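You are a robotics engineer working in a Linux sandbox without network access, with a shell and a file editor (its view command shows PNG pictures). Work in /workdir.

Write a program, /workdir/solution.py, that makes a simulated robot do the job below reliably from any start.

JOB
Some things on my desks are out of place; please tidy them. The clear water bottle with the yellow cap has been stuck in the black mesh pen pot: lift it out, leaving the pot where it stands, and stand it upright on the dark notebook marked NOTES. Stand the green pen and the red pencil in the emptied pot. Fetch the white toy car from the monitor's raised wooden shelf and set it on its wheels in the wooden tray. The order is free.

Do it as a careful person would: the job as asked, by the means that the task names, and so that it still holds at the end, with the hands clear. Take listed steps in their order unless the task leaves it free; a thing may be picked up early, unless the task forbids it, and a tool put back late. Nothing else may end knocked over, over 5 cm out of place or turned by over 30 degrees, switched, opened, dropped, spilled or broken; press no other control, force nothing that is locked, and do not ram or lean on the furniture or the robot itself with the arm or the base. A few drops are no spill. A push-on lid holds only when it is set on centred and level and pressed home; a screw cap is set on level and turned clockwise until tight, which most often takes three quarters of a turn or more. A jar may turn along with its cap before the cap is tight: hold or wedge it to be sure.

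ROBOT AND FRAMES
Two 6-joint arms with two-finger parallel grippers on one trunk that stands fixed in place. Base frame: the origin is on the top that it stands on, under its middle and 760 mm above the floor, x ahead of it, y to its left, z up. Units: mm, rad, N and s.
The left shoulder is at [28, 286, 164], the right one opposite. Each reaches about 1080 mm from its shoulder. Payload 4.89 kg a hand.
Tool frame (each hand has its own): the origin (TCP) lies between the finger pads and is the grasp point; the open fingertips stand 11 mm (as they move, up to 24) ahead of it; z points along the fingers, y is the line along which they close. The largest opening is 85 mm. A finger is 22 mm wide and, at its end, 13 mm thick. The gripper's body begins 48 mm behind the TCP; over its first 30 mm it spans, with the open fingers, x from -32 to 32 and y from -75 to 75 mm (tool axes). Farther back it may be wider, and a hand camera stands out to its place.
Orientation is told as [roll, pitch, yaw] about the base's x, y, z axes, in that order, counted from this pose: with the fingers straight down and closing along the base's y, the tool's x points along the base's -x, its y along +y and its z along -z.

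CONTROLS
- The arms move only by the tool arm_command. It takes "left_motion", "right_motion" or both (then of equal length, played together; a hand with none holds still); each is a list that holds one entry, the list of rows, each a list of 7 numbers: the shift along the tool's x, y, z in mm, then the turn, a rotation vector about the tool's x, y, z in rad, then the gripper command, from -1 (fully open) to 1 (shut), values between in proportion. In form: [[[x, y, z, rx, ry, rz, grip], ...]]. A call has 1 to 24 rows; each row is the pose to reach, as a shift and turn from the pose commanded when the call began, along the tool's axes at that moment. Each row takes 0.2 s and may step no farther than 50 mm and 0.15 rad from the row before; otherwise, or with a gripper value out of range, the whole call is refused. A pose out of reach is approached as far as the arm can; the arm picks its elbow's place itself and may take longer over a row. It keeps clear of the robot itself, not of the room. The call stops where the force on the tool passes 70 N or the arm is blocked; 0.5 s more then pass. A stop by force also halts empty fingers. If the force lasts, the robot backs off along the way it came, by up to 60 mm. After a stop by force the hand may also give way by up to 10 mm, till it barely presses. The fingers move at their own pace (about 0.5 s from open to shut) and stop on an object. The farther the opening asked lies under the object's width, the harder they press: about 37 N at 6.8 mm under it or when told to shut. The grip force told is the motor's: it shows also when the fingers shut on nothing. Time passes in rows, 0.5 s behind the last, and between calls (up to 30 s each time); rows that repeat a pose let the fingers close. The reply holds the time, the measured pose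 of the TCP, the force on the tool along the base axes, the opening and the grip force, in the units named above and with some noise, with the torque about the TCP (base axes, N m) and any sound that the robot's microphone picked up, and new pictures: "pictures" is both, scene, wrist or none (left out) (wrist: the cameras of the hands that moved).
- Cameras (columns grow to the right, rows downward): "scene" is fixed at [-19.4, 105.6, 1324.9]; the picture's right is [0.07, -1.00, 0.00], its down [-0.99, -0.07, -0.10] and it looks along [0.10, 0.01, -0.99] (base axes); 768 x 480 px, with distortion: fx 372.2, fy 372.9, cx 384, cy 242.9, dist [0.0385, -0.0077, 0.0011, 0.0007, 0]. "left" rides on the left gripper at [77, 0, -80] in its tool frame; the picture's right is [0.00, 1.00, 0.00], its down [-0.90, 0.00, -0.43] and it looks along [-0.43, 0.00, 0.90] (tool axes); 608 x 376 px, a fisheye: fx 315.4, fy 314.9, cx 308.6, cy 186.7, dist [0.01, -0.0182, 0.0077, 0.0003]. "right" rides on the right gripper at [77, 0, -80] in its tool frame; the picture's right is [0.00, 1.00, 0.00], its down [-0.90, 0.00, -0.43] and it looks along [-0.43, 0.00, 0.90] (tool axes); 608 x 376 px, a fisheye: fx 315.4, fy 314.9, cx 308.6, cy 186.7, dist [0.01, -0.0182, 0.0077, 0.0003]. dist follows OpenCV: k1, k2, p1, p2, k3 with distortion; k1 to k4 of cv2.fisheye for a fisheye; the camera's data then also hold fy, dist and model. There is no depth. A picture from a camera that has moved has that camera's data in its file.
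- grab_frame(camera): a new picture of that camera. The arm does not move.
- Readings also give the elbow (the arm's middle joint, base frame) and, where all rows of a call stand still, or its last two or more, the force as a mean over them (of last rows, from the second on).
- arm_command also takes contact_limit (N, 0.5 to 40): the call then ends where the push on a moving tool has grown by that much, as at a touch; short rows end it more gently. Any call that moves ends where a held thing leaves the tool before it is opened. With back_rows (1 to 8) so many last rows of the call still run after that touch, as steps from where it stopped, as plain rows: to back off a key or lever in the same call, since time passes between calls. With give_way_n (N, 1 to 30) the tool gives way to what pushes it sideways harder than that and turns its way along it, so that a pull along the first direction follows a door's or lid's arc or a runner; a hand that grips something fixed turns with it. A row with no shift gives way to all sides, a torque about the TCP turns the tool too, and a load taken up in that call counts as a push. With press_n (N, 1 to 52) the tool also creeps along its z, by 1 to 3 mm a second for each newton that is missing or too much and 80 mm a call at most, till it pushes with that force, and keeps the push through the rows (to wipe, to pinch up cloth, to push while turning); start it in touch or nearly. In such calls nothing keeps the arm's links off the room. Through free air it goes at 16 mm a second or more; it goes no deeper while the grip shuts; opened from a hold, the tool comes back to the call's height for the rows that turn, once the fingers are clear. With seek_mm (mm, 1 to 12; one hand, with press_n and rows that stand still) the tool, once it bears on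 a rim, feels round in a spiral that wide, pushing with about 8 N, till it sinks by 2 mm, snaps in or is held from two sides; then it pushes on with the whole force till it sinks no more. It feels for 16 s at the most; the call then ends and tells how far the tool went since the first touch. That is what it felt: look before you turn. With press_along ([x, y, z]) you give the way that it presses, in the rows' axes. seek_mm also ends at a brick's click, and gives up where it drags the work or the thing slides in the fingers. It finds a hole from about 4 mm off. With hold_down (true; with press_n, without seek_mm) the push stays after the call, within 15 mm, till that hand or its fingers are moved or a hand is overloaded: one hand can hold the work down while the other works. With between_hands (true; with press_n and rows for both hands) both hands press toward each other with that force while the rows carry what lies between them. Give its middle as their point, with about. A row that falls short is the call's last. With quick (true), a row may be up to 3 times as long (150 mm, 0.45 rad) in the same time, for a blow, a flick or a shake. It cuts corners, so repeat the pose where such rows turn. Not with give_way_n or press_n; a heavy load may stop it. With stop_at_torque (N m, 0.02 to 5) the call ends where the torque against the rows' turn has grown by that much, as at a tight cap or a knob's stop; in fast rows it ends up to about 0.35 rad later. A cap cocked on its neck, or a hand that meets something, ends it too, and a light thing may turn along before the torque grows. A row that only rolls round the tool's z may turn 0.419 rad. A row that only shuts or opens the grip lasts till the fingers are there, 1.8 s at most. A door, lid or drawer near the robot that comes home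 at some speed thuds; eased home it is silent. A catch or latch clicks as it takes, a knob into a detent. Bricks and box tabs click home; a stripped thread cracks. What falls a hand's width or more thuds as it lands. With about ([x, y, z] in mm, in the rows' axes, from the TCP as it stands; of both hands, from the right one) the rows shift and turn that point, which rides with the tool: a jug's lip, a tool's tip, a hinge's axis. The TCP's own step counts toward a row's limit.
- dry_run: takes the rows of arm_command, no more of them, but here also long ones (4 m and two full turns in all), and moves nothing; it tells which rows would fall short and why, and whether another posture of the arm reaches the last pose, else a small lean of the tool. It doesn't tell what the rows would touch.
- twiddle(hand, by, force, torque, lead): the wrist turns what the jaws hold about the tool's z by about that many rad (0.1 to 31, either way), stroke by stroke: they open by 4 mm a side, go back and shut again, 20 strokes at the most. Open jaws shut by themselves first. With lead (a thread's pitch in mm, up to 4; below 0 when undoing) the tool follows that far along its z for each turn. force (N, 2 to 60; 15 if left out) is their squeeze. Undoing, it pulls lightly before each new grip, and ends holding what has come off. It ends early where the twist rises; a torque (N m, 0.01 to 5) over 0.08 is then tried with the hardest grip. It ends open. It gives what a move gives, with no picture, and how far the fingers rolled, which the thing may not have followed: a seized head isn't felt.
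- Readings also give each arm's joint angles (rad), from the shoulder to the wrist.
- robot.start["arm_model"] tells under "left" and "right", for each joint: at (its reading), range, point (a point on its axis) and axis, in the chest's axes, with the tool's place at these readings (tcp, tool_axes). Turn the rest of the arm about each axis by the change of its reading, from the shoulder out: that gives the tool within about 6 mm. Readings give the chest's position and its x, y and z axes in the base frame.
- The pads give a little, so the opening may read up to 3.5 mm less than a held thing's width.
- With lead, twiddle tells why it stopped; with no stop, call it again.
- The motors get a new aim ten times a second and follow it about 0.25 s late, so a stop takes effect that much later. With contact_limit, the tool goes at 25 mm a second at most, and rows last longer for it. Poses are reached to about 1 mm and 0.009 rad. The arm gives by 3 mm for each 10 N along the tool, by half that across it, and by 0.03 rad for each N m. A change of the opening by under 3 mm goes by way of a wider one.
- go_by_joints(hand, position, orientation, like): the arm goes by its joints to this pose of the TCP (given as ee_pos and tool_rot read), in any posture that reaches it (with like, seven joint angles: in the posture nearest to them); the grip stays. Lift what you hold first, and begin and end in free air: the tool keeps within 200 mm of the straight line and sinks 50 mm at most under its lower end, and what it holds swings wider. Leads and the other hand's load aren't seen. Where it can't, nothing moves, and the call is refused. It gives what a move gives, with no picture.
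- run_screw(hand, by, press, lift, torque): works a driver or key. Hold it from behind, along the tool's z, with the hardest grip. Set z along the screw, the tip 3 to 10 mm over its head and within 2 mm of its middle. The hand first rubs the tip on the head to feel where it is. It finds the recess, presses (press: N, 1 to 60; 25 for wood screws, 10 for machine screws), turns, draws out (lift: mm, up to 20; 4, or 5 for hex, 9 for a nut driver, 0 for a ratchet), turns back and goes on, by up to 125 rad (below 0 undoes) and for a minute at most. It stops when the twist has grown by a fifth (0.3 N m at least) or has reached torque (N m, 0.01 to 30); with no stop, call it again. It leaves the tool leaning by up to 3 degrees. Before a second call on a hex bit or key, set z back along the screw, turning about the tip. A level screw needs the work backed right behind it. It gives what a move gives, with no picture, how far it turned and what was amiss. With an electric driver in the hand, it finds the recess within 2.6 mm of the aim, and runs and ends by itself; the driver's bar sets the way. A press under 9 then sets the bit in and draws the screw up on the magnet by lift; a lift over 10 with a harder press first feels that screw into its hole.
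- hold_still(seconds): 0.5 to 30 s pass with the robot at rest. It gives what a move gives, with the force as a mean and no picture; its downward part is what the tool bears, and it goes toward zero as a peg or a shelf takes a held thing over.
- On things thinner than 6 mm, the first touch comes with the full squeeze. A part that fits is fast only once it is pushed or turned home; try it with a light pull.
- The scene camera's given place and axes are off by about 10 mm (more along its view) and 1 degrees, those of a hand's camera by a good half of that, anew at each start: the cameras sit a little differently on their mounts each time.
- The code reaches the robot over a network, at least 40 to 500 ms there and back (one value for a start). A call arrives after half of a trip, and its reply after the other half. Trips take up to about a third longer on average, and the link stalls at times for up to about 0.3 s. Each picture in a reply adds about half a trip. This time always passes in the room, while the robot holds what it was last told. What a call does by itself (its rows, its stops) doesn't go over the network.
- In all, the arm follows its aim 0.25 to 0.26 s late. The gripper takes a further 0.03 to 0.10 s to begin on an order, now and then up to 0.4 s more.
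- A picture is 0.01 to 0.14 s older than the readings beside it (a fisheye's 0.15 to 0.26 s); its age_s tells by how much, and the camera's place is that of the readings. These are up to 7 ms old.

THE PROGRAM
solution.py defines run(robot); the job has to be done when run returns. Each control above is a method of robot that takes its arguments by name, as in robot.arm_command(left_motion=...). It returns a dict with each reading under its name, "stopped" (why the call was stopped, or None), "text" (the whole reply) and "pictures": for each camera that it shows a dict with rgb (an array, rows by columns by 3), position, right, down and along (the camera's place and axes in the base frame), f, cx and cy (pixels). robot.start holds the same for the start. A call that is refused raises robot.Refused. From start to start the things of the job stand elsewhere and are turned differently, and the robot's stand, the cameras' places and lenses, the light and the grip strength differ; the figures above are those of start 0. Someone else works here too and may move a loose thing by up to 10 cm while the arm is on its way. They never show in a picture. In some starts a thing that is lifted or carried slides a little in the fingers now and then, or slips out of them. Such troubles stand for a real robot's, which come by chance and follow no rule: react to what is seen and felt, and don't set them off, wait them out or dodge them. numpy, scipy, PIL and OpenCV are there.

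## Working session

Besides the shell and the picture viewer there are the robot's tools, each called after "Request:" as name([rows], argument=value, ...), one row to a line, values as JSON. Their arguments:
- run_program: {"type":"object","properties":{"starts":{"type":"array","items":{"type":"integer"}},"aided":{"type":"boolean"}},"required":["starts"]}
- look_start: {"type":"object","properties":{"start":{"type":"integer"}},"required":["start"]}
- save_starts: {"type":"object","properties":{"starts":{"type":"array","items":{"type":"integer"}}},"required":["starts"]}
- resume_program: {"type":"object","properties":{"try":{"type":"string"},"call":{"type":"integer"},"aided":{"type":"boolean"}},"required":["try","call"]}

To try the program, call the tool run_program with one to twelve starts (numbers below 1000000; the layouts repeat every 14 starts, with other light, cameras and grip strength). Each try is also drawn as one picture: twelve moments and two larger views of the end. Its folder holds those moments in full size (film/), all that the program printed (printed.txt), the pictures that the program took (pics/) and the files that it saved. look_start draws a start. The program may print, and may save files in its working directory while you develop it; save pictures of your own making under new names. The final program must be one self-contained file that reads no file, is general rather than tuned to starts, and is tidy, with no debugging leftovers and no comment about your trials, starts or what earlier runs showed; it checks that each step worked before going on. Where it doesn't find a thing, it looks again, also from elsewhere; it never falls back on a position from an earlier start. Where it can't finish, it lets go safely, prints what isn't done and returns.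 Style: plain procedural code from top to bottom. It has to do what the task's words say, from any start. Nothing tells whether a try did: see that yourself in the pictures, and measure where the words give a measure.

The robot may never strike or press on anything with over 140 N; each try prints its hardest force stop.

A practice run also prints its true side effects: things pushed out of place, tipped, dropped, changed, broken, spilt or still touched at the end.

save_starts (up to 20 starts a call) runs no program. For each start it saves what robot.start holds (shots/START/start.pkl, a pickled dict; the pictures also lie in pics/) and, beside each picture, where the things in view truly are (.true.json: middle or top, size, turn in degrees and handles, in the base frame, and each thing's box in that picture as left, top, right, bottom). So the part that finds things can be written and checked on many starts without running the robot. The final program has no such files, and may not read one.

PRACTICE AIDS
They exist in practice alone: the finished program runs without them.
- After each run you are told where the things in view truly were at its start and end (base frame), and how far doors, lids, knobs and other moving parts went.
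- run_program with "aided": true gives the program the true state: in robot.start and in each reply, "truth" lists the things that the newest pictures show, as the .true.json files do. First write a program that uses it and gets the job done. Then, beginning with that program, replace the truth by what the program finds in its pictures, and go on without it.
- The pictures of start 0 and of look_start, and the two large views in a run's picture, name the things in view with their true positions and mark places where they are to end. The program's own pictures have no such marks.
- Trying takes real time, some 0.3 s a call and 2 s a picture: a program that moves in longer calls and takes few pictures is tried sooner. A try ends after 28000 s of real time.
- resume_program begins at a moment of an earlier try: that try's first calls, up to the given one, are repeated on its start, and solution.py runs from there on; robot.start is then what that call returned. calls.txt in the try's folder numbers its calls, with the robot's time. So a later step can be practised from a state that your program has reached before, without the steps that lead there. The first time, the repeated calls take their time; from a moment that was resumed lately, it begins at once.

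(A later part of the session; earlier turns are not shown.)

Request:
run_program(starts=[4,5,6,8,11], aided=true)

```text
start 4: the program ran to its end; ended at 846 s after 419 calls; force stops 0; side effects: none; picture: runs/021_start4/film.png
truly, at the start (base frame, mm): water bottle middle [350.0, 50.0, 111.0], turned 0.0 degrees; notebook middle [390.0, -110.0, 7.0], turned -88.0 degrees; pen middle [112.0, 219.0, 5.0], turned -50.0 degrees; pen pot top [350.0, 50.0, 4.0], turned 0.0 degrees; pencil middle [120.0, -111.0, 4.0], turned 132.0 degrees; toy coupe middle [-103.0, 997.0, 167.0], turned 4.0 degrees; wooden tray top [480.0, 110.0, 6.0], turned 90.0 degrees; spray bottle trigger middle [513.0, -220.0, 225.0], turned to -0.0 degrees (shut 0.0, open 20.0); spray bottle middle [550.0, -220.0, 135.0], turned 0.0 degrees; power strip switch middle [602.0, 265.0, 40.0], turned to 12.0 degrees (shut -12.0, open 12.0); lid middle [350.0, 50.0, 214.0], turned 0.0 degrees; aa battery middle [451.0, 364.0, 7.0], turned 20.0 degrees; capo jaw middle [476.0, -260.0, 6.0], turned to -0.0 degrees (shut 0.0, open 25.0); guitar capo middle [462.0, -262.0, 6.0], turned 100.0 degrees; guitar string box middle [491.0, 468.0, 12.0], turned -81.0 degrees; bass string box middle [495.0, 468.0, 4.0], turned -90.0 degrees
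truly, at the end (base frame, mm): water bottle middle [387.0, -111.0, 120.0], turned 2.0 degrees; notebook middle [390.0, -110.0, 7.0], turned -88.0 degrees; pen middle [112.0, 219.0, 5.0], turned -50.0 degrees; pen pot top [350.0, 50.0, 4.0], turned 0.0 degrees; pencil middle [363.0, 42.0, 74.0], turned 149.0 degrees; toy coupe middle [468.0, 111.0, 18.0], turned -180.0 degrees; wooden tray top [480.0, 110.0, 6.0], turned 90.0 degrees; lid middle [387.0, -111.0, 223.0], turned 2.0 degrees; pen pot middle [350.0, 50.0, 49.0], turned 0.0 degrees; sponge middle [240.0, 140.0, 16.0]; wooden tray middle [480.0, 110.0, 23.0], turned 90.0 degrees; tempo dial middle [232.0, 263.0, 35.0], turned to 67.5 degrees (shut 0.0, open 270.0); harmonica middle [350.0, 250.0, 11.0], turned -105.0 degrees; spray bottle trigger middle [513.0, -220.0, 225.0], turned to -0.0 degrees (shut 0.0, open 20.0); metronome middle [240.0, 290.0, 14.0], turned -90.0 degrees; metronome switch middle [222.0, 315.0, 32.0], turned to -12.0 degrees (shut -12.0, open 12.0)
truly, parts that move: spray bottle trigger turns from 0 (shut) to 20 (open) degrees: -0 at the start, -0 to -0 on the way, -0 at the end; power strip switch turns from -12 (shut) to 12 (open) degrees: 12 at the start, 12 to 12 on the way, 12 at the end; capo jaw turns from 0 (shut) to 25 (open) degrees: -0 at the start, -0 to -0 on the way, -0 at the end; tempo dial turns from 0 (shut) to 270 (open) degrees: 67.5 at the start, 67.5 to 67.5 on the way, 67.5 at the end; drive gain knob turns from 0 (shut) to 270 (open) degrees: 135 at the start, 135 to 135 on the way, 135 at the end; drive tone knob turns from 0 (shut) to 270 (open) degrees: 135 at the start, 135 to 135 on the way, 135 at the end; drive pedal footswitch slides from 0 (shut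) to 2 (open) mm: -0 at the start, -0 to -0 on the way, -0 at the end; echo time knob turns from 0 (shut) to 270 (open) degrees: 135 at the start, 135 to 135 on the way, 135 at the end
184 car: the car is not on its wheels
360 pen: the pen is nowhere to be seen
440 pen: the pen is nowhere to be seen
521 pen: the pen is nowhere to be seen
603 pen: the pen is nowhere to be seen
683 pen: the pen is nowhere to be seen
765 pen: the pen is nowhere to be seen
770 NOT DONE pen

start 5: the program ran to its end; ended at 398 s after 252 calls; force stops 0; side effects: none; picture: runs/021_start5/film.png
truly, at the start (base frame, mm): water bottle middle [350.0, 0.0, 111.0], turned 0.0 degrees; notebook middle [390.0, -160.0, 7.0], turned -88.0 degrees; pen middle [135.0, 45.0, 5.0], turned -91.0 degrees; pen pot top [350.0, 0.0, 4.0], turned 0.0 degrees; pencil middle [207.0, -116.0, 4.0], turned 82.0 degrees; toy coupe middle [-103.0, 947.0, 167.0], turned 4.0 degrees; wooden tray top [480.0, 60.0, 6.0], turned 90.0 degrees; spray bottle trigger middle [513.0, -270.0, 225.0], turned to -0.0 degrees (shut 0.0, open 20.0); power strip switch middle [602.0, 215.0, 40.0], turned to 12.0 degrees (shut -12.0, open 12.0); spray bottle middle [550.0, -270.0, 135.0], turned 0.0 degrees; water dish middle [540.0, -400.0, 20.0], turned 0.0 degrees; wooden tray middle [480.0, 60.0, 23.0], turned 90.0 degrees; lid middle [350.0, 0.0, 214.0], turned 0.0 degrees; aa battery middle [451.0, 314.0, 7.0], turned 20.0 degrees; crumpled paper ball middle [499.0, -520.0, 16.0]; capo jaw middle [476.0, -310.0, 6.0], turned to -0.0 degrees (shut 0.0, open 25.0)
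truly, at the end (base frame, mm): water bottle middle [387.0, -158.0, 120.0], turned 1.0 degrees; notebook middle [390.0, -160.0, 7.0], turned -88.0 degrees; pen middle [354.0, -8.0, 62.0], turned 166.0 degrees; pen pot top [350.0, 0.0, 4.0], turned 0.0 degrees; pencil middle [337.0, -13.0, 76.0], turned 80.0 degrees; toy coupe middle [476.0, 66.0, 18.0], turned 129.0 degrees; wooden tray top [480.0, 60.0, 6.0], turned 90.0 degrees; lid middle [387.0, -158.0, 223.0], turned 1.0 degrees; pen pot middle [350.0, 0.0, 49.0], turned 0.0 degrees; sponge middle [240.0, 90.0, 16.0]; wooden tray middle [480.0, 60.0, 23.0], turned 90.0 degrees; tempo dial middle [232.0, 213.0, 35.0], turned to 67.5 degrees (shut 0.0, open 270.0); harmonica middle [350.0, 200.0, 11.0], turned -105.0 degrees; spray bottle trigger middle [513.0, -270.0, 225.0], turned to -0.0 degrees (shut 0.0, open 20.0); metronome middle [240.0, 240.0, 14.0], turned -90.0 degrees; metronome switch middle [222.0, 265.0, 32.0], turned to -12.0 degrees (shut -12.0, open 12.0)
truly, parts that move: spray bottle trigger turns from 0 (shut) to 20 (open) degrees: -0 at the start, -0 to -0 on the way, -0 at the end; power strip switch turns from -12 (shut) to 12 (open) degrees: 12 at the start, 12 to 12 on the way, 12 at the end; capo jaw turns from 0 (shut) to 25 (open) degrees: -0 at the start, -0 to -0 on the way, -0 at the end; drive gain knob turns from 0 (shut) to 270 (open) degrees: 135 at the start, 135 to 135 on the way, 135 at the end; drive pedal footswitch slides from 0 (shut) to 2 (open) mm: -0 at the start, -0 to -0 on the way, -0 at the end; drive tone knob turns from 0 (shut) to 270 (open) degrees: 135 at the start, 135 to 135 on the way, 135 at the end; tempo dial turns from 0 (shut) to 270 (open) degrees: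 67.5 at the start, 67.5 to 67.5 on the way, 67.5 at the end; metronome switch turns from -12 (shut) to 12 (open) degrees: -12 at the start, -12 to -12 on the way, -12 at the end
313 pencil: the pencil is not held where it should be

start 6: the program ran to its end; ended at 951 s after 494 calls; force stops 0; side effects: none; picture: runs/021_start6/film.png
truly, at the start (base frame, mm): water bottle middle [400.0, 0.0, 111.0], turned 0.0 degrees; notebook middle [440.0, -160.0, 7.0], turned -88.0 degrees; pen middle [220.0, -5.0, 5.0], turned 171.0 degrees; pen pot top [400.0, 0.0, 4.0], turned 0.0 degrees; pencil middle [78.0, -143.0, 4.0], turned 137.0 degrees; toy coupe middle [-53.0, 947.0, 167.0], turned 4.0 degrees; wooden tray top [530.0, 60.0, 6.0], turned 90.0 degrees; spray bottle trigger middle [563.0, -270.0, 225.0], turned to -0.0 degrees (shut 0.0, open 20.0); lid middle [400.0, 0.0, 214.0], turned 0.0 degrees; wooden tray middle [530.0, 60.0, 23.0], turned 90.0 degrees; power strip switch middle [652.0, 215.0, 40.0], turned to 12.0 degrees (shut -12.0, open 12.0); spray bottle middle [600.0, -270.0, 135.0], turned 0.0 degrees; pen pot middle [400.0, 0.0, 49.0], turned 0.0 degrees; harmonica middle [400.0, 200.0, 11.0], turned -105.0 degrees; aa battery middle [501.0, 314.0, 7.0], turned 20.0 degrees; sponge middle [290.0, 90.0, 16.0]
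truly, at the end (base frame, mm): water bottle middle [435.0, -157.0, 120.0], turned 1.0 degrees; notebook middle [440.0, -160.0, 7.0], turned -88.0 degrees; pen middle [396.0, -10.0, 63.0], turned 136.0 degrees; pen pot top [400.0, 0.0, 4.0], turned 0.0 degrees; pencil middle [414.0, -7.0, 75.0], turned 143.0 degrees; toy coupe middle [524.0, 60.0, 18.0], turned -144.0 degrees; wooden tray top [530.0, 60.0, 6.0], turned 90.0 degrees; lid middle [435.0, -157.0, 223.0], turned 1.0 degrees; pen pot middle [400.0, 0.0, 49.0], turned 0.0 degrees; sponge middle [290.0, 90.0, 16.0]; wooden tray middle [530.0, 60.0, 23.0], turned 90.0 degrees; tempo dial middle [282.0, 213.0, 35.0], turned to 67.5 degrees (shut 0.0, open 270.0); harmonica middle [400.0, 200.0, 11.0], turned -105.0 degrees; spray bottle trigger middle [563.0, -270.0, 225.0], turned to -0.0 degrees (shut 0.0, open 20.0); metronome middle [290.0, 240.0, 14.0], turned -90.0 degrees; metronome switch middle [272.0, 265.0, 32.0], turned to -12.0 degrees (shut -12.0, open 12.0)
truly, parts that move: spray bottle trigger turns from 0 (shut) to 20 (open) degrees: -0 at the start, -0 to -0 on the way, -0 at the end; power strip switch turns from -12 (shut) to 12 (open) degrees: 12 at the start, 12 to 12 on the way, 12 at the end; capo jaw turns from 0 (shut) to 25 (open) degrees: -0 at the start, -0 to -0 on the way, -0 at the end; tempo dial turns from 0 (shut) to 270 (open) degrees: 67.5 at the start, 67.5 to 67.5 on the way, 67.5 at the end; metronome switch turns from -12 (shut) to 12 (open) degrees: -12 at the start, -12 to -12 on the way, -12 at the end; drive gain knob turns from 0 (shut) to 270 (open) degrees: 135 at the start, 135 to 135 on the way, 135 at the end; drive pedal footswitch slides from 0 (shut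) to 2 (open) mm: -0 at the start, -0 to -0 on the way, -0 at the end; drive tone knob turns from 0 (shut) to 270 (open) degrees: 135 at the start, 135 to 135 on the way, 135 at the end
308 pen: the left arm did not get where it should (stopped in row 1 (left hand): the held thing left the tool; the commanded pose is now the measured one)
378 pen: stopped in row 15 (left hand): the held thing left the tool; the commanded pose is now the measured one
498 pen: neither arm has room to take the pen
634 pen: neither arm has room to take the pen
732 pen: neither arm has room to take the pen
868 pen: neither arm has room to take the pen
870 NOT DONE pen

start 8: the program ran to its end; ended at 385 s after 240 calls; force stops 0; side effects: none; picture: runs/021_start8/film.png
truly, at the start (base frame, mm): water bottle middle [350.0, 0.0, 111.0], turned 0.0 degrees; notebook middle [390.0, -160.0, 7.0], turned -88.0 degrees; pen middle [61.0, 133.0, 5.0], turned 17.0 degrees; pencil middle [219.0, -89.0, 4.0], turned 91.0 degrees; toy coupe middle [-103.0, 947.0, 167.0], turned 4.0 degrees; wooden tray top [480.0, 60.0, 6.0], turned 90.0 degrees; spray bottle trigger middle [513.0, -270.0, 225.0], turned to -0.0 degrees (shut 0.0, open 20.0); lid middle [350.0, 0.0, 214.0], turned 0.0 degrees; spray bottle middle [550.0, -270.0, 135.0], turned 0.0 degrees; guitar capo middle [462.0, -312.0, 6.0], turned 100.0 degrees; capo jaw middle [476.0, -310.0, 6.0], turned to -0.0 degrees (shut 0.0, open 25.0); pen pot middle [350.0, 0.0, 49.0], turned 0.0 degrees; power strip switch middle [602.0, 215.0, 40.0], turned to 12.0 degrees (shut -12.0, open 12.0); drive gain knob middle [266.0, -298.0, 43.0], turned to 135.0 degrees (shut 0.0, open 270.0); patch lead plug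 middle [299.0, -331.0, 18.0], turned -90.0 degrees; drive tone knob middle [266.0, -332.0, 43.0], turned to 135.0 degrees (shut 0.0, open 270.0)
truly, at the end (base frame, mm): water bottle middle [383.0, -159.0, 120.0], turned 1.0 degrees; notebook middle [390.0, -160.0, 7.0], turned -88.0 degrees; pen middle [367.0, -12.0, 71.0], turned -28.0 degrees; pen pot top [350.0, 0.0, 4.0], turned 0.0 degrees; pencil middle [353.0, -14.0, 75.0], turned 95.0 degrees; toy coupe middle [470.0, 59.0, 18.0], turned 178.0 degrees; wooden tray top [480.0, 60.0, 6.0], turned 90.0 degrees; lid middle [383.0, -159.0, 223.0], turned 1.0 degrees; pen pot middle [350.0, 0.0, 49.0], turned 0.0 degrees; sponge middle [240.0, 90.0, 16.0]; wooden tray middle [480.0, 60.0, 23.0], turned 90.0 degrees; tempo dial middle [232.0, 213.0, 35.0], turned to 67.5 degrees (shut 0.0, open 270.0); harmonica middle [350.0, 200.0, 11.0], turned -105.0 degrees; spray bottle trigger middle [513.0, -270.0, 225.0], turned to -0.0 degrees (shut 0.0, open 20.0); metronome middle [240.0, 240.0, 14.0], turned -90.0 degrees; metronome switch middle [222.0, 265.0, 32.0], turned to -12.0 degrees (shut -12.0, open 12.0)
truly, parts that move: spray bottle trigger turns from 0 (shut) to 20 (open) degrees: -0 at the start, -0 to -0 on the way, -0 at the end; capo jaw turns from 0 (shut) to 25 (open) degrees: -0 at the start, -0 to -0 on the way, -0 at the end; power strip switch turns from -12 (shut) to 12 (open) degrees: 12 at the start, 12 to 12 on the way, 12 at the end; drive gain knob turns from 0 (shut) to 270 (open) degrees: 135 at the start, 135 to 135 on the way, 135 at the end; drive tone knob turns from 0 (shut) to 270 (open) degrees: 135 at the start, 135 to 135 on the way, 135 at the end; drive pedal footswitch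 slides from 0 (shut) to 2 (open) mm: -0 at the start, -0 to -0 on the way, -0 at the end; tempo dial turns from 0 (shut) to 270 (open) degrees: 67.5 at the start, 67.5 to 67.5 on the way, 67.5 at the end; metronome switch turns from -12 (shut) to 12 (open) degrees: -12 at the start, -12 to -12 on the way, -12 at the end
160 car: the car is not on its wheels

start 11: the program ran to its end; ended at 376 s after 217 calls; force stops 0; side effects: none; picture: runs/021_start11/film.png
truly, at the start (base frame, mm): water bottle middle [400.0, 0.0, 111.0], turned 0.0 degrees; notebook middle [440.0, -160.0, 7.0], turned -88.0 degrees; pen middle [260.0, -50.0, 5.0], turned 96.0 degrees; pen pot top [400.0, 0.0, 4.0], turned 0.0 degrees; pencil middle [152.0, -84.0, 4.0], turned 145.0 degrees; toy coupe middle [-53.0, 947.0, 167.0], turned 4.0 degrees; wooden tray top [530.0, 60.0, 6.0], turned 90.0 degrees; spray bottle trigger middle [563.0, -270.0, 225.0], turned to -0.0 degrees (shut 0.0, open 20.0); spray bottle middle [600.0, -270.0, 135.0], turned 0.0 degrees; power strip switch middle [652.0, 215.0, 40.0], turned to 12.0 degrees (shut -12.0, open 12.0); water dish middle [590.0, -400.0, 20.0], turned 0.0 degrees; capo jaw middle [526.0, -310.0, 6.0], turned to -0.0 degrees (shut 0.0, open 25.0); guitar capo middle [512.0, -312.0, 6.0], turned 100.0 degrees; aa battery middle [501.0, 314.0, 7.0], turned 20.0 degrees; wooden tray middle [530.0, 60.0, 23.0], turned 90.0 degrees; crumpled paper ball middle [549.0, -520.0, 16.0]
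truly, at the end (base frame, mm): water bottle middle [435.0, -158.0, 120.0], turned 0.0 degrees; notebook middle [440.0, -160.0, 7.0], turned -88.0 degrees; pen middle [414.0, -4.0, 64.0], turned 96.0 degrees; pen pot top [399.0, 0.0, 4.0], turned 0.0 degrees; pencil middle [415.0, 2.0, 75.0], turned 165.0 degrees; toy coupe middle [530.0, 59.0, 18.0], turned -135.0 degrees; wooden tray top [530.0, 60.0, 6.0], turned 90.0 degrees; lid middle [435.0, -158.0, 223.0], turned 0.0 degrees; pen pot middle [399.0, 0.0, 49.0], turned 0.0 degrees; sponge middle [290.0, 90.0, 16.0]; wooden tray middle [530.0, 60.0, 23.0], turned 90.0 degrees; tempo dial middle [282.0, 213.0, 35.0], turned to 67.5 degrees (shut 0.0, open 270.0); harmonica middle [400.0, 200.0, 11.0], turned -105.0 degrees; spray bottle trigger middle [563.0, -270.0, 225.0], turned to -0.0 degrees (shut 0.0, open 20.0); metronome middle [290.0, 240.0, 14.0], turned -90.0 degrees; metronome switch middle [272.0, 265.0, 32.0], turned to -12.0 degrees (shut -12.0, open 12.0)
truly, parts that move: spray bottle trigger turns from 0 (shut) to 20 (open) degrees: -0 at the start, -0 to -0 on the way, -0 at the end; power strip switch turns from -12 (shut) to 12 (open) degrees: 12 at the start, 12 to 12 on the way, 12 at the end; capo jaw turns from 0 (shut) to 25 (open) degrees: -0 at the start, -0 to -0 on the way, -0 at the end; tempo dial turns from 0 (shut) to 270 (open) degrees: 67.5 at the start, 67.5 to 67.5 on the way, 67.5 at the end; metronome switch turns from -12 (shut) to 12 (open) degrees: -12 at the start, -12 to -12 on the way, -12 at the end; drive gain knob turns from 0 (shut) to 270 (open) degrees: 135 at the start, 135 to 135 on the way, 135 at the end; drive tone knob turns from 0 (shut) to 270 (open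) degrees: 135 at the start, 135 to 135 on the way, 135 at the end; monitor screen turns from 0 (shut) to 15 (open) degrees: -0 at the start, -0 to -0 on the way, -0 at the end
```

```bash
cd /workdir/runs; for s in 4 5 6 8 11; do echo "== $s"; grep "car in hand\|stop \|hanging\|barrel\|set_opening 0\|route\|!!" 021_start$s/log.txt | sed 's/stopped in row//; s/(left hand): the force on the tool changed by as much as was asked; the//; s/ planned.*truth/ T/; s/array//' | cut -c1-150 | awk '!/nowhere|neither/ && (!/route/ || c++<3)' | head -36; done; grep "find pen \[" 021_start4/log.txt | head -4 | cut -c1-150
```

```text
== 4
74 132.4 set_opening 0 31.7 [349.1  49.8 225.   12.9  -0.1]
80 144.2 stop  10   [386.3, -109.8, 234.7] [0.6, 0.0, -3.3]
104 184.1 !! car: the car is not on its wheels
134 242.0 stop  22   [-105.2, 993.4, 172.5] [-0.1, 0.7, 0.1]
136 245.0 set_opening 0 27.0 [-105.4  992.2  181.3  215.8  -42. ]
144 265.0 car in hand [-10.6   0.1 -14.3] 1 27.0
146 271.7 stop  20   [479.4, 111.3, 31.7] [-0.1, -0.2, 1.2]
377 770.2 !! NOT DONE pen
394 799.7 barrel_end 117 87.0
396 805.1 set_opening 0 7.0 [ 132.4 -124.5   26.1  -47.6  -35. ]
398 806.4 barrel_end 118 87.0
405 819.3 barrel_end 120 88.0
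405 819.3 hanging_stick [83.1  0.  83.3] 34 T (76, [150.0, 319.0], 'est foot z', ([331.6,  59.9, 140.8]))
== 5
53 60.5 route [ 450. -144.  320.  -49.  -10.] z 320.0 room 8.0
74 110.5 set_opening 0 31.4 [348.8   1.6 226.3  12.8  -0.1]
80 121.0 stop  9  c [384.8, -158.4, 235.6] [-0.7, -0.3, -1.2]
105 155.8 route [-115.  791.  261.  217.  -42.] z 320.0 room 28.0
116 174.3 stop  22   [-106.1, 942.8, 172.9] [-0.8, 0.4, 0.4]
118 176.6 set_opening 0 27.0 [-105.8  942.5  181.   216.8  -41.9]
126 195.6 car in hand [ -2.7   3.6 -14.5] 4 27.0
128 201.6 stop  21   [479.9, 63.4, 32.8] [0.0, -0.9, 0.2]
155 238.8 barrel_end 40 58.0
157 243.5 set_opening 0 12.6 [136.8  79.8  27.1  88.9 -15. ]
159 244.5 barrel_end 41 58.0
167 257.6 barrel_end 43 57.0
167 257.6 hanging_stick [89.  -0.  65.8] 25 T (76, [136.0, 276.0], 'est foot z', ([353.3,  -0.1, 135.5]))
170 267.3 stop  14   [349.8, -0.4, 109.5] [-0.1, 0.6, -0.5]
198 306.7 barrel_end 51 86.0
200 311.5 set_opening 0 7.8 [ 202.9 -132.1   27.2  -98.7  -35. ]
202 312.6 barrel_end 52 112.0
202 312.6 !! pencil: the pencil is not held where it should be
227 359.1 barrel_end 57 85.0
229 363.9 set_opening 0 7.7 [215.1 -76.7  26.2 -99.4 -35.1]
231 364.9 barrel_end 58 85.0
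238 374.6 barrel_end 60 85.0
238 374.6 hanging_stick [80.4  0.  83.8] 35 T (76, [151.0, 320.0], 'est foot z', ([345. ,  21. , 139.9]))
== 6
53 81.3 route [ 500. -139.  320.  -46.  -10.] z 320.0 room 14.0
74 141.3 set_opening 0 31.6 [399.3   0.6 223.8  12.7  -0. ]
80 154.0 stop  11   [434.6, -156.5, 233.0] [-0.9, 0.3, -3.6]
102 194.0 route [-81. 792. 258. 212. -42.] z 320.0 room 24.0
112 215.0 stop  22   [-55.5, 947.3, 172.5] [0.1, -1.0, 1.1]
114 218.0 set_opening 0 26.9 [-56.7 947.1 182.  212.5 -42.1]
122 240.4 car in hand [ -1.7  -1.9 -17.5] 12 26.9
124 247.0 stop  17   [526.7, 62.6, 39.2] [0.3, -0.2, -0.1]
151 297.3 barrel_end 39 103.0
153 303.2 set_opening 0 9.7 [ 185.4   -0.8   26.4 -188.9  -15. ]
155 304.6 barrel_end 40 101.0
157 307.9 stop  1 (left hand): the held thing left the tool; the commanded pose is now the  [184.8, -0.3, 58.0] [0.5, -0.2, -0.2]
157 307.9 !! pen: the left arm did not get where it should ( 1 (left hand): the held thing left the tool; the commanded pose is now the measured one)
178 346.7 barrel_end 45 59.0
180 352.6 set_opening 0 12.1 [256.4  -5.3  27.   -8.4 -24.9]
182 353.9 barrel_end 46 59.0
189 366.8 barrel_end 48 59.0
189 366.8 hanging_stick [90.7  0.  66.5] 25 T (85, [138.0, 280.0], 'est foot z', ([385.8,   8.3, 139.7]))
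192 378.0 stop  15 (left hand): the held thing left the tool; the commanded pose is now the [397.6, 1.2, 109.6] [0.7, 0.7, 0.5]
192 378.0 !! pen:  15 (left hand): the held thing left the tool; the commanded pose is now the measured one
451 870.3 !! NOT DONE pen
468 899.9 barrel_end 133 97.0
469 904.4 stop  13   [97.3, -163.8, 25.0] [0.2, -0.2, 1.4]
471 907.2 set_opening 0 7.2 [  97.2 -163.5   27.   -42.7  -35. ]
473 908.5 barrel_end 134 97.0
480 922.7 barrel_end 136 97.0
480 922.7 hanging_stick [81.2 -0.  84.4] 35 T (76, [140.0, 309.0], 'est foot z', ([384.6,  10.2, 140.5]))
483 933.3 stop  14   [400.1, -1.0, 120.8] [-1.4, 0.0, 0.6]
== 8
53 64.4 route [ 452. -142.  320.  -49.  -10.] z 320.0 room 18.0
74 114.9 set_opening 0 31.5 [350.6   2.  223.7  12.9   0.1]
80 125.8 stop  10   [384.4, -158.5, 232.9] [0.0, 0.1, -2.7]
104 160.4 !! car: the car is not on its wheels
134 210.5 stop  22   [-107.3, 944.2, 172.6] [0.3, -0.9, 0.1]
136 213.1 set_opening 0 27.5 [-107.5  943.9  182.9  216.9  -41.9]
144 232.5 car in hand [-10.9   0.7 -19.2] 3 26.6
146 238.2 stop  19   [482.5, 60.1, 37.7] [-1.0, -0.4, -0.5]
172 275.9 barrel_end 45 101.0
173 279.9 stop  14   [103.5, 147.9, 25.2] [0.5, -0.3, 0.5]
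175 282.1 set_opening 0 9.1 [103.5 147.9  26.6  16.7 -34.9]
177 283.2 barrel_end 46 104.0
184 294.7 barrel_end 48 104.0
184 294.7 hanging_stick [84.3 -0.  85.3] 35 T (76, [139.0, 279.0], 'est foot z', ([334.3,   9.4, 138.2]))
187 304.4 stop  15   [351.2, -0.8, 121.7] [0.5, -1.1, 0.8]
215 344.2 barrel_end 56 87.0
217 349.2 set_opening 0 7.6 [ 219.4 -107.2   26.9  -89.1  -35.2]
219 350.3 barrel_end 57 87.0
226 360.1 barrel_end 59 87.0
226 360.1 hanging_stick [82.   0.  84.9] 35 T (76, [150.0, 319.0], 'est foot z', ([344.5,  23.4, 139.8]))
== 11
53 69.8 route [ 503. -137.  320.  -46.  -10.] z 320.0 room 12.0
74 123.2 set_opening 0 31.5 [400.2   1.4 224.   12.4   0.3]
80 134.8 stop  11   [437.2, -159.1, 233.6] [-0.3, 0.3, -2.3]
102 170.5 route [-81. 791. 259. 212. -42.] z 320.0 room 23.0
112 189.6 stop  22   [-53.8, 942.7, 172.8] [0.8, -0.1, 0.8]
114 192.2 set_opening 0 26.8 [-53.5 941.7 181.9 212.5 -42. ]
122 213.0 car in hand [ -3.1  -2.4 -15.5] 4 26.8
124 219.2 stop  19   [532.7, 61.6, 34.0] [-0.2, 1.1, 1.2]
150 260.5 barrel_end 39 60.0
152 265.7 set_opening 0 12.1 [265.  -95.6  26.8 -84.2 -35.2]
154 266.9 barrel_end 40 62.0
161 277.8 barrel_end 42 62.0
161 277.8 hanging_stick [84.3 -0.  85.3] 35 T (76, [136.0, 276.0], 'est foot z', ([392.4,  13.3, 136. ]))
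164 287.8 stop  15   [400.7, -1.3, 122.5] [0.6, 0.5, -0.5]
192 331.5 barrel_end 50 86.0
194 336.8 set_opening 0 7.3 [163.9 -94.2  27.1 -34.7 -35.1]
196 338.1 barrel_end 51 84.0
203 350.0 barrel_end 53 83.0
203 350.0 hanging_stick [78.5 -0.  84.7] 36 T (77, [150.0, 319.0], 'est foot z', ([384.1,   6.3, 139.9]))
53 76.8 find pen [1, 3, 5, 7, 9] None 0.8577248454093933
167 305.3 find pen [43, 44] None 0.2221752554178238
170 311.4 find pen [43, 44, 45] None 1.0
173 319.5 find pen [43, 44, 45, 46] None 0.752193808555603
```

```bash
cd /workdir/dev; ls; wc -l p*.py devhooks.py; cat p1_motion.py
```

```text
aided1.py
base0.py
build.sh
cal.pkl
consts.py
devhooks.py
exp1.py
exp2.py
exp3.py
exp4.py
geo.py
m0.png
m1.png
m2.png
m3.png
m4.png
m5.png
mont.py
off.py
p1_motion.py
p2_camera.py
p3_find.py
p4_job.py
pm.py
s0big.png
t.py
t_box.py
t_cap.py
t_car.py
t_cloud.py
t_mon.py
t_pot.py
t_pot2.py
v.png
vs.py
  268 p1_motion.py
  126 p2_camera.py
  270 p3_find.py
  417 p4_job.py
   12 pm.py
   69 devhooks.py
 1162 total
import math
from itertools import combinations, product
from types import SimpleNamespace

import cv2
import numpy as np
from scipy.optimize import least_squares
from scipy.spatial import cKDTree
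from scipy.spatial.transform import Rotation

# A pose is (x, y, z, yaw, lean) in mm and degrees; the fingers always close along a level line.
# With lean > 0 they point ahead along yaw and the camera is underneath, with lean < 0 it is on top.
UP, LEVEL = np.array([0.0, 0.0, 1.0]), np.array([1.0, 1.0, 0.0])
FINGERS_DOWN = np.diag([-1.0, 1.0, -1.0])
SIDE = {"left": 1.0, "right": -1.0}
UPPER_ARM, FOREARM, WRIST_OFFSET, WRIST_LINK, TOOL_LENGTH = 425.0, 392.0, 134.0, 100.0, 242.0
FULL_OPENING = 85.0
TRAVEL_Z = 400.0

# Balls (x, y, z, radius in tool axes) that cover the hand with its camera, and its fingers.
HAND = [(0, 55, -55, 22), (0, -55, -55, 22), (0, 0, -85, 42), (0, 0, -130, 42), (0, 0, -180, 42), (0, 0, -242, 58),
        (82, 0, -88, 22)]
FINGERS = [(0, 30, 0, 30), (0, -30, 0, 30)]
# The robot's camera mast between the arms: x, y, radius and top.
MAST = (-20, 0, 25, 1400)

# Places to look round from: direction and distance from the arm's base, yaw and lean (mirrored for the right arm).
FRONT_LOOKOUTS = [(-25, 470, -25, -20), (-52, 640, -72, -20), (-72, 520, -142, -15), (-50, 380, -10, -10), (-50, 380, -80, 5)]
SIDE_LOOKOUTS = [(75, 330, 85, 15), (95, 340, 95, 10), (115, 330, 95, 15)]
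SPARE_LOOKOUTS = [(-75, 400, -75, 0), (-62, 680, -110, -10), (-35, 560, -35, 0), (0, 380, 20, -10), (45, 300, 90, -15)]

# Sizes of the things. A stick has a coloured barrel, and its ends stand out from that by a short and a long overhang.
BOXES = {"notebook": (210.0, 155.0, 13.0), "tray": (200.0, 130.0, 45.0)}
STICKS = {"pen": SimpleNamespace(barrel=82.0, overhang=(9.0, 51.0), radius=5.0),
          "pencil": SimpleNamespace(barrel=135.0, overhang=(13.0, 24.0), radius=4.0)}
POT_RADIUS, POT_HEIGHT, POT_FLOOR = 40.0, 96.0, 4.0
BOTTLE_RADIUS, CAP_HEIGHT, CAP_WIDTH = 32.0, 210.0, 31.0
CAR_WIDTH, CAR_MIDDLE, TRAY_FLOOR = 27.0, 6.0, 6.0

PINCH_TO_FOOT, CAR_OPENING, ATTEMPTS = 110.0, 80.0, 6

state = SimpleNamespace()


class Trouble(Exception):
    """A step did not work out."""


# ---------------------------------------------------------------- geometry of arm and hand

def flat(degrees):
    return np.array([math.cos(math.radians(degrees)), math.sin(math.radians(degrees)), 0.0])


def bearing(vector):
    return math.degrees(math.atan2(vector[1], vector[0]))


def wrap(degrees, around=0.0):
    return around + (degrees - around + 180.0) % 360.0 - 180.0


def half_wrap(degrees, around=0.0):
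    return around + (degrees - around + 90.0) % 180.0 - 90.0


def unit(vector):
    return vector / np.linalg.norm(vector)


def make_pose(point, yaw, lean):
    return np.array([point[0], point[1], point[2], yaw, lean], float)


def shifted(pose, by):
    return make_pose(pose[:3] + by, pose[3], pose[4])


def tool_axes(pose):
    ahead, lean = flat(pose[3]), math.radians(pose[4])
    along = ahead * math.sin(lean) - UP * math.cos(lean)
    return np.column_stack([-ahead * math.cos(lean) - UP * math.sin(lean), flat(pose[3] + 90), along])


def tip_length(opening):
    """How far the fingertips stand ahead of the TCP."""
    return float(np.interp(opening, [10, 35, 55, 75, 85], [24.3, 23.4, 20.1, 14.8, 11.0]))


def tip_drop(opening, lean):
    """How far the lowest corner of the fingertips lies under the TCP."""
    return tip_length(opening) * math.cos(math.radians(lean)) + 11.0 * abs(math.sin(math.radians(lean)))


def arm_base(hand):
    point = state.robot.start["arm_model"][hand]["point"][0]
    return np.array(point) + state.robot.start["chest position"]


def heading(hand, pose):
    """Direction in which the arm points when the tool is at this pose."""
    reach = pose[:3] - TOOL_LENGTH * tool_axes(pose)[:, 2] - arm_base(hand)
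    sine = min(1.0, WRIST_OFFSET / max(math.hypot(reach[0], reach[1]), 1.0))
    return wrap(bearing(reach), 40 * SIDE[hand]) + SIDE[hand] * math.degrees(math.asin(sine))


def unwound(hand, pose):
    """The same pose with the yaw that the last joint can reach."""
    return make_pose(pose, wrap(pose[3], heading(hand, pose)), pose[4])


def arm_points(hand, pose):
    """The elbow and the wrist's three corners for a pose, or None where the joints would be near their ends."""
    axes, base = tool_axes(pose), arm_base(hand)
    ahead = flat(heading(hand, pose))
    left = np.array([-ahead[1], ahead[0], 0.0])
    wrist = pose[:3] - TOOL_LENGTH * axes[:, 2]
    link = np.cross(axes[:, 2], left)
    if math.hypot(*(wrist - base)[:2]) < WRIST_OFFSET + 50 or np.linalg.norm(link) < 0.35:
        return None
    link = unit(link)
    inner = wrist - WRIST_LINK * link
    out, high = (inner - base) @ ahead, inner[2] - base[2]
    span = math.hypot(out, high)
    if not 170 < span < UPPER_ARM + FOREARM - 15 or link @ axes[:, 0] > math.cos(math.radians(14)):
        return None
    rise = math.atan2(high, out) + math.acos((UPPER_ARM**2 + span**2 - FOREARM**2) / (2 * UPPER_ARM * span))
    elbow = base + UPPER_ARM * (math.cos(rise) * ahead + math.sin(rise) * UP)
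    return elbow, inner + SIDE[hand] * WRIST_OFFSET * left, inner, wrist


# ---------------------------------------------------------------- moving

def call(control, **arguments):
    reply = getattr(state.robot, control)(**arguments)
    if "left_ee_pos" in reply:
        state.reading = reply
    return reply


def tool_frame(hand):
    turn = Rotation.from_euler("xyz", state.reading[hand + "_tool_rot"]).as_matrix()
    return np.array(state.reading[hand + "_ee_pos"], float), turn @ FINGERS_DOWN


def pose_now(hand):
    _, pitch, yaw = np.degrees(state.reading[hand + "_tool_rot"])
    return unwound(hand, make_pose(state.reading[hand + "_ee_pos"], yaw, -pitch))


def gap(hand):
    return state.reading[hand + "_finger_gap"]


def rows_for(hand, poses):
    origin, axes = tool_frame(hand)
    grip = 1.0 - 2.0 * state.opening[hand] / FULL_OPENING
    return [[*(axes.T @ (pose[:3] - origin)).tolist(),
             *Rotation.from_matrix(axes.T @ tool_axes(pose)).as_rotvec().tolist(), grip] for pose in poses]


def subdivide(poses, step, turn):
    """Poses along the straight legs through the given ones, at most step mm and turn degrees apart."""
    result = []
    for a, b in zip(poses, poses[1:]):
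        count = math.ceil(max(np.linalg.norm(b[:3] - a[:3]) / step, np.linalg.norm(b[3:] - a[3:]) / turn, 1e-6))
        result += [a + (b - a) * (i + 1) / count for i in range(count)]
    return result


def move(hand, poses, step=40.0, **options):
    """Go through the poses in straight legs. Returns why the arm stopped early, or None."""
    todo = subdivide([pose_now(hand), *poses], step, 7.0)
    while todo:
        reply = call("arm_command", **{hand + "_motion": [rows_for(hand, todo[:22])]}, **options)
        if reply["stopped"]:
            return reply["stopped"]
        todo = todo[22:]
    return None


def go(hand, poses, step=40.0):
    """Move through free air and make sure that the tool has arrived."""
    stopped = move(hand, poses, step)
    error = pose_now(hand) - poses[-1]
    if stopped or np.linalg.norm(error[:3]) > 12 or np.abs(wrap(error[3:])).max() > 4:
        raise Trouble(f"the {hand} arm did not get where it should ({stopped or 'it fell short'})")


def feel(hand, poses, limit):
    """Go slowly through the poses until the tool touches something. Returns whether it did."""
    stopped = move(hand, poses, 4.0, contact_limit=limit)
    if stopped and "force" not in stopped:
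        raise Trouble(stopped)
    return bool(stopped)


def set_opening(hand, opening):
    state.opening[hand] = float(np.clip(opening, 0.0, FULL_OPENING))
    row = [0.0] * 6 + [1.0 - 2.0 * state.opening[hand] / FULL_OPENING]
    call("arm_command", **{hand + "_motion": [[row] * 3]})
    return gap(hand)


def can_follow(hand, poses):
    """Whether the arm can go through these poses without meeting the robot or the end of a joint."""
    try:
        reply = call("dry_run", **{hand + "_motion": [rows_for(hand, poses)]})
    except state.robot.Refused:
        return False
    return "would fall short" not in reply["text"]


# ---------------------------------------------------------------- keeping clear of things

def obstacles():
    """Upright posts (x, y, radius, top) for everything that stands about."""
    posts = [[*state.places[name].middle[:2], radius, state.places[name].middle[2] + extra]
             for name, radius, extra in (("cap", BOTTLE_RADIUS, -25), ("cap", 17, 9), ("pot", POT_RADIUS, 3))
             if name in state.places]
    return np.array([MAST, *state.posts, *posts])


def clearance(hand, poses, load=FINGERS):
    """Least room round the arm on the legs through these poses. The load lists more balls that ride on the tool."""
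    riding, balls = np.array(HAND + load, float), []
    for pose in [poses[0], *subdivide(poses, 40.0, 15.0)]:
        joints = arm_points(hand, pose)
        if joints is None:
            return -math.inf
        balls.append(np.column_stack([riding[:, :3] @ tool_axes(pose).T + pose[:3], riding[:, 3]]))
        balls += [np.column_stack([np.linspace(a, b, 5), np.full(5, 55.0)]) for a, b in zip(joints, joints[1:])]
    x, y, z, radius = np.vstack(balls).T[..., None]
    post_x, post_y, post_radius, top = obstacles().T
    aside = np.maximum(np.hypot(x - post_x, y - post_y) - post_radius, 0)
    return (np.hypot(aside, np.maximum(z - top, 0)) - radius).min()


def around_base(hand, direction, distance, z, yaw, lean):
    return make_pose(arm_base(hand) * LEVEL + distance * flat(direction) + z * UP, yaw, lean)


def from_base(hand, point):
    """Direction and distance of a point from the arm's base."""
    way = point[:2] - arm_base(hand)[:2]
    return wrap(bearing(way), 40 * SIDE[hand]), np.linalg.norm(way)


def route(hand, start, goal, load=FINGERS, lowest=320.0):
    """Up, round the arm's base and down to the goal, as low as leaves room. Returns the poses and the room."""
    goal, routes = unwound(hand, goal), []
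    for height in np.append(np.arange(lowest, TRAVEL_Z, 70.0), TRAVEL_Z):
        ends = np.array([[*from_base(hand, pose), max(pose[2], height), *pose[3:]] for pose in (start, goal)])
        arc = [around_base(hand, *step) for step in np.linspace(*ends, 2 + int(np.ptp(ends[:, 0]) // 20))]
        routes.append(([*arc, goal], clearance(hand, arc, load)))
        if routes[-1][1] > 30:
            break
    return max(routes, key=lambda entry: entry[1])


def travel(hand, goal, load=FINGERS, lowest=320.0, step=40.0):
    go(hand, route(hand, pose_now(hand), goal, load, lowest)[0], step)


def park(hand):
    """Swing an arm out to its own side, which also turns its shoulder away from the middle of the desk."""
    direction, distance = (50.0, 480.0) if hand == "left" else (-85.0, 600.0)
    travel(hand, around_base(hand, direction, distance, TRAVEL_Z + 20, direction, 0), lowest=TRAVEL_Z + 20)
```

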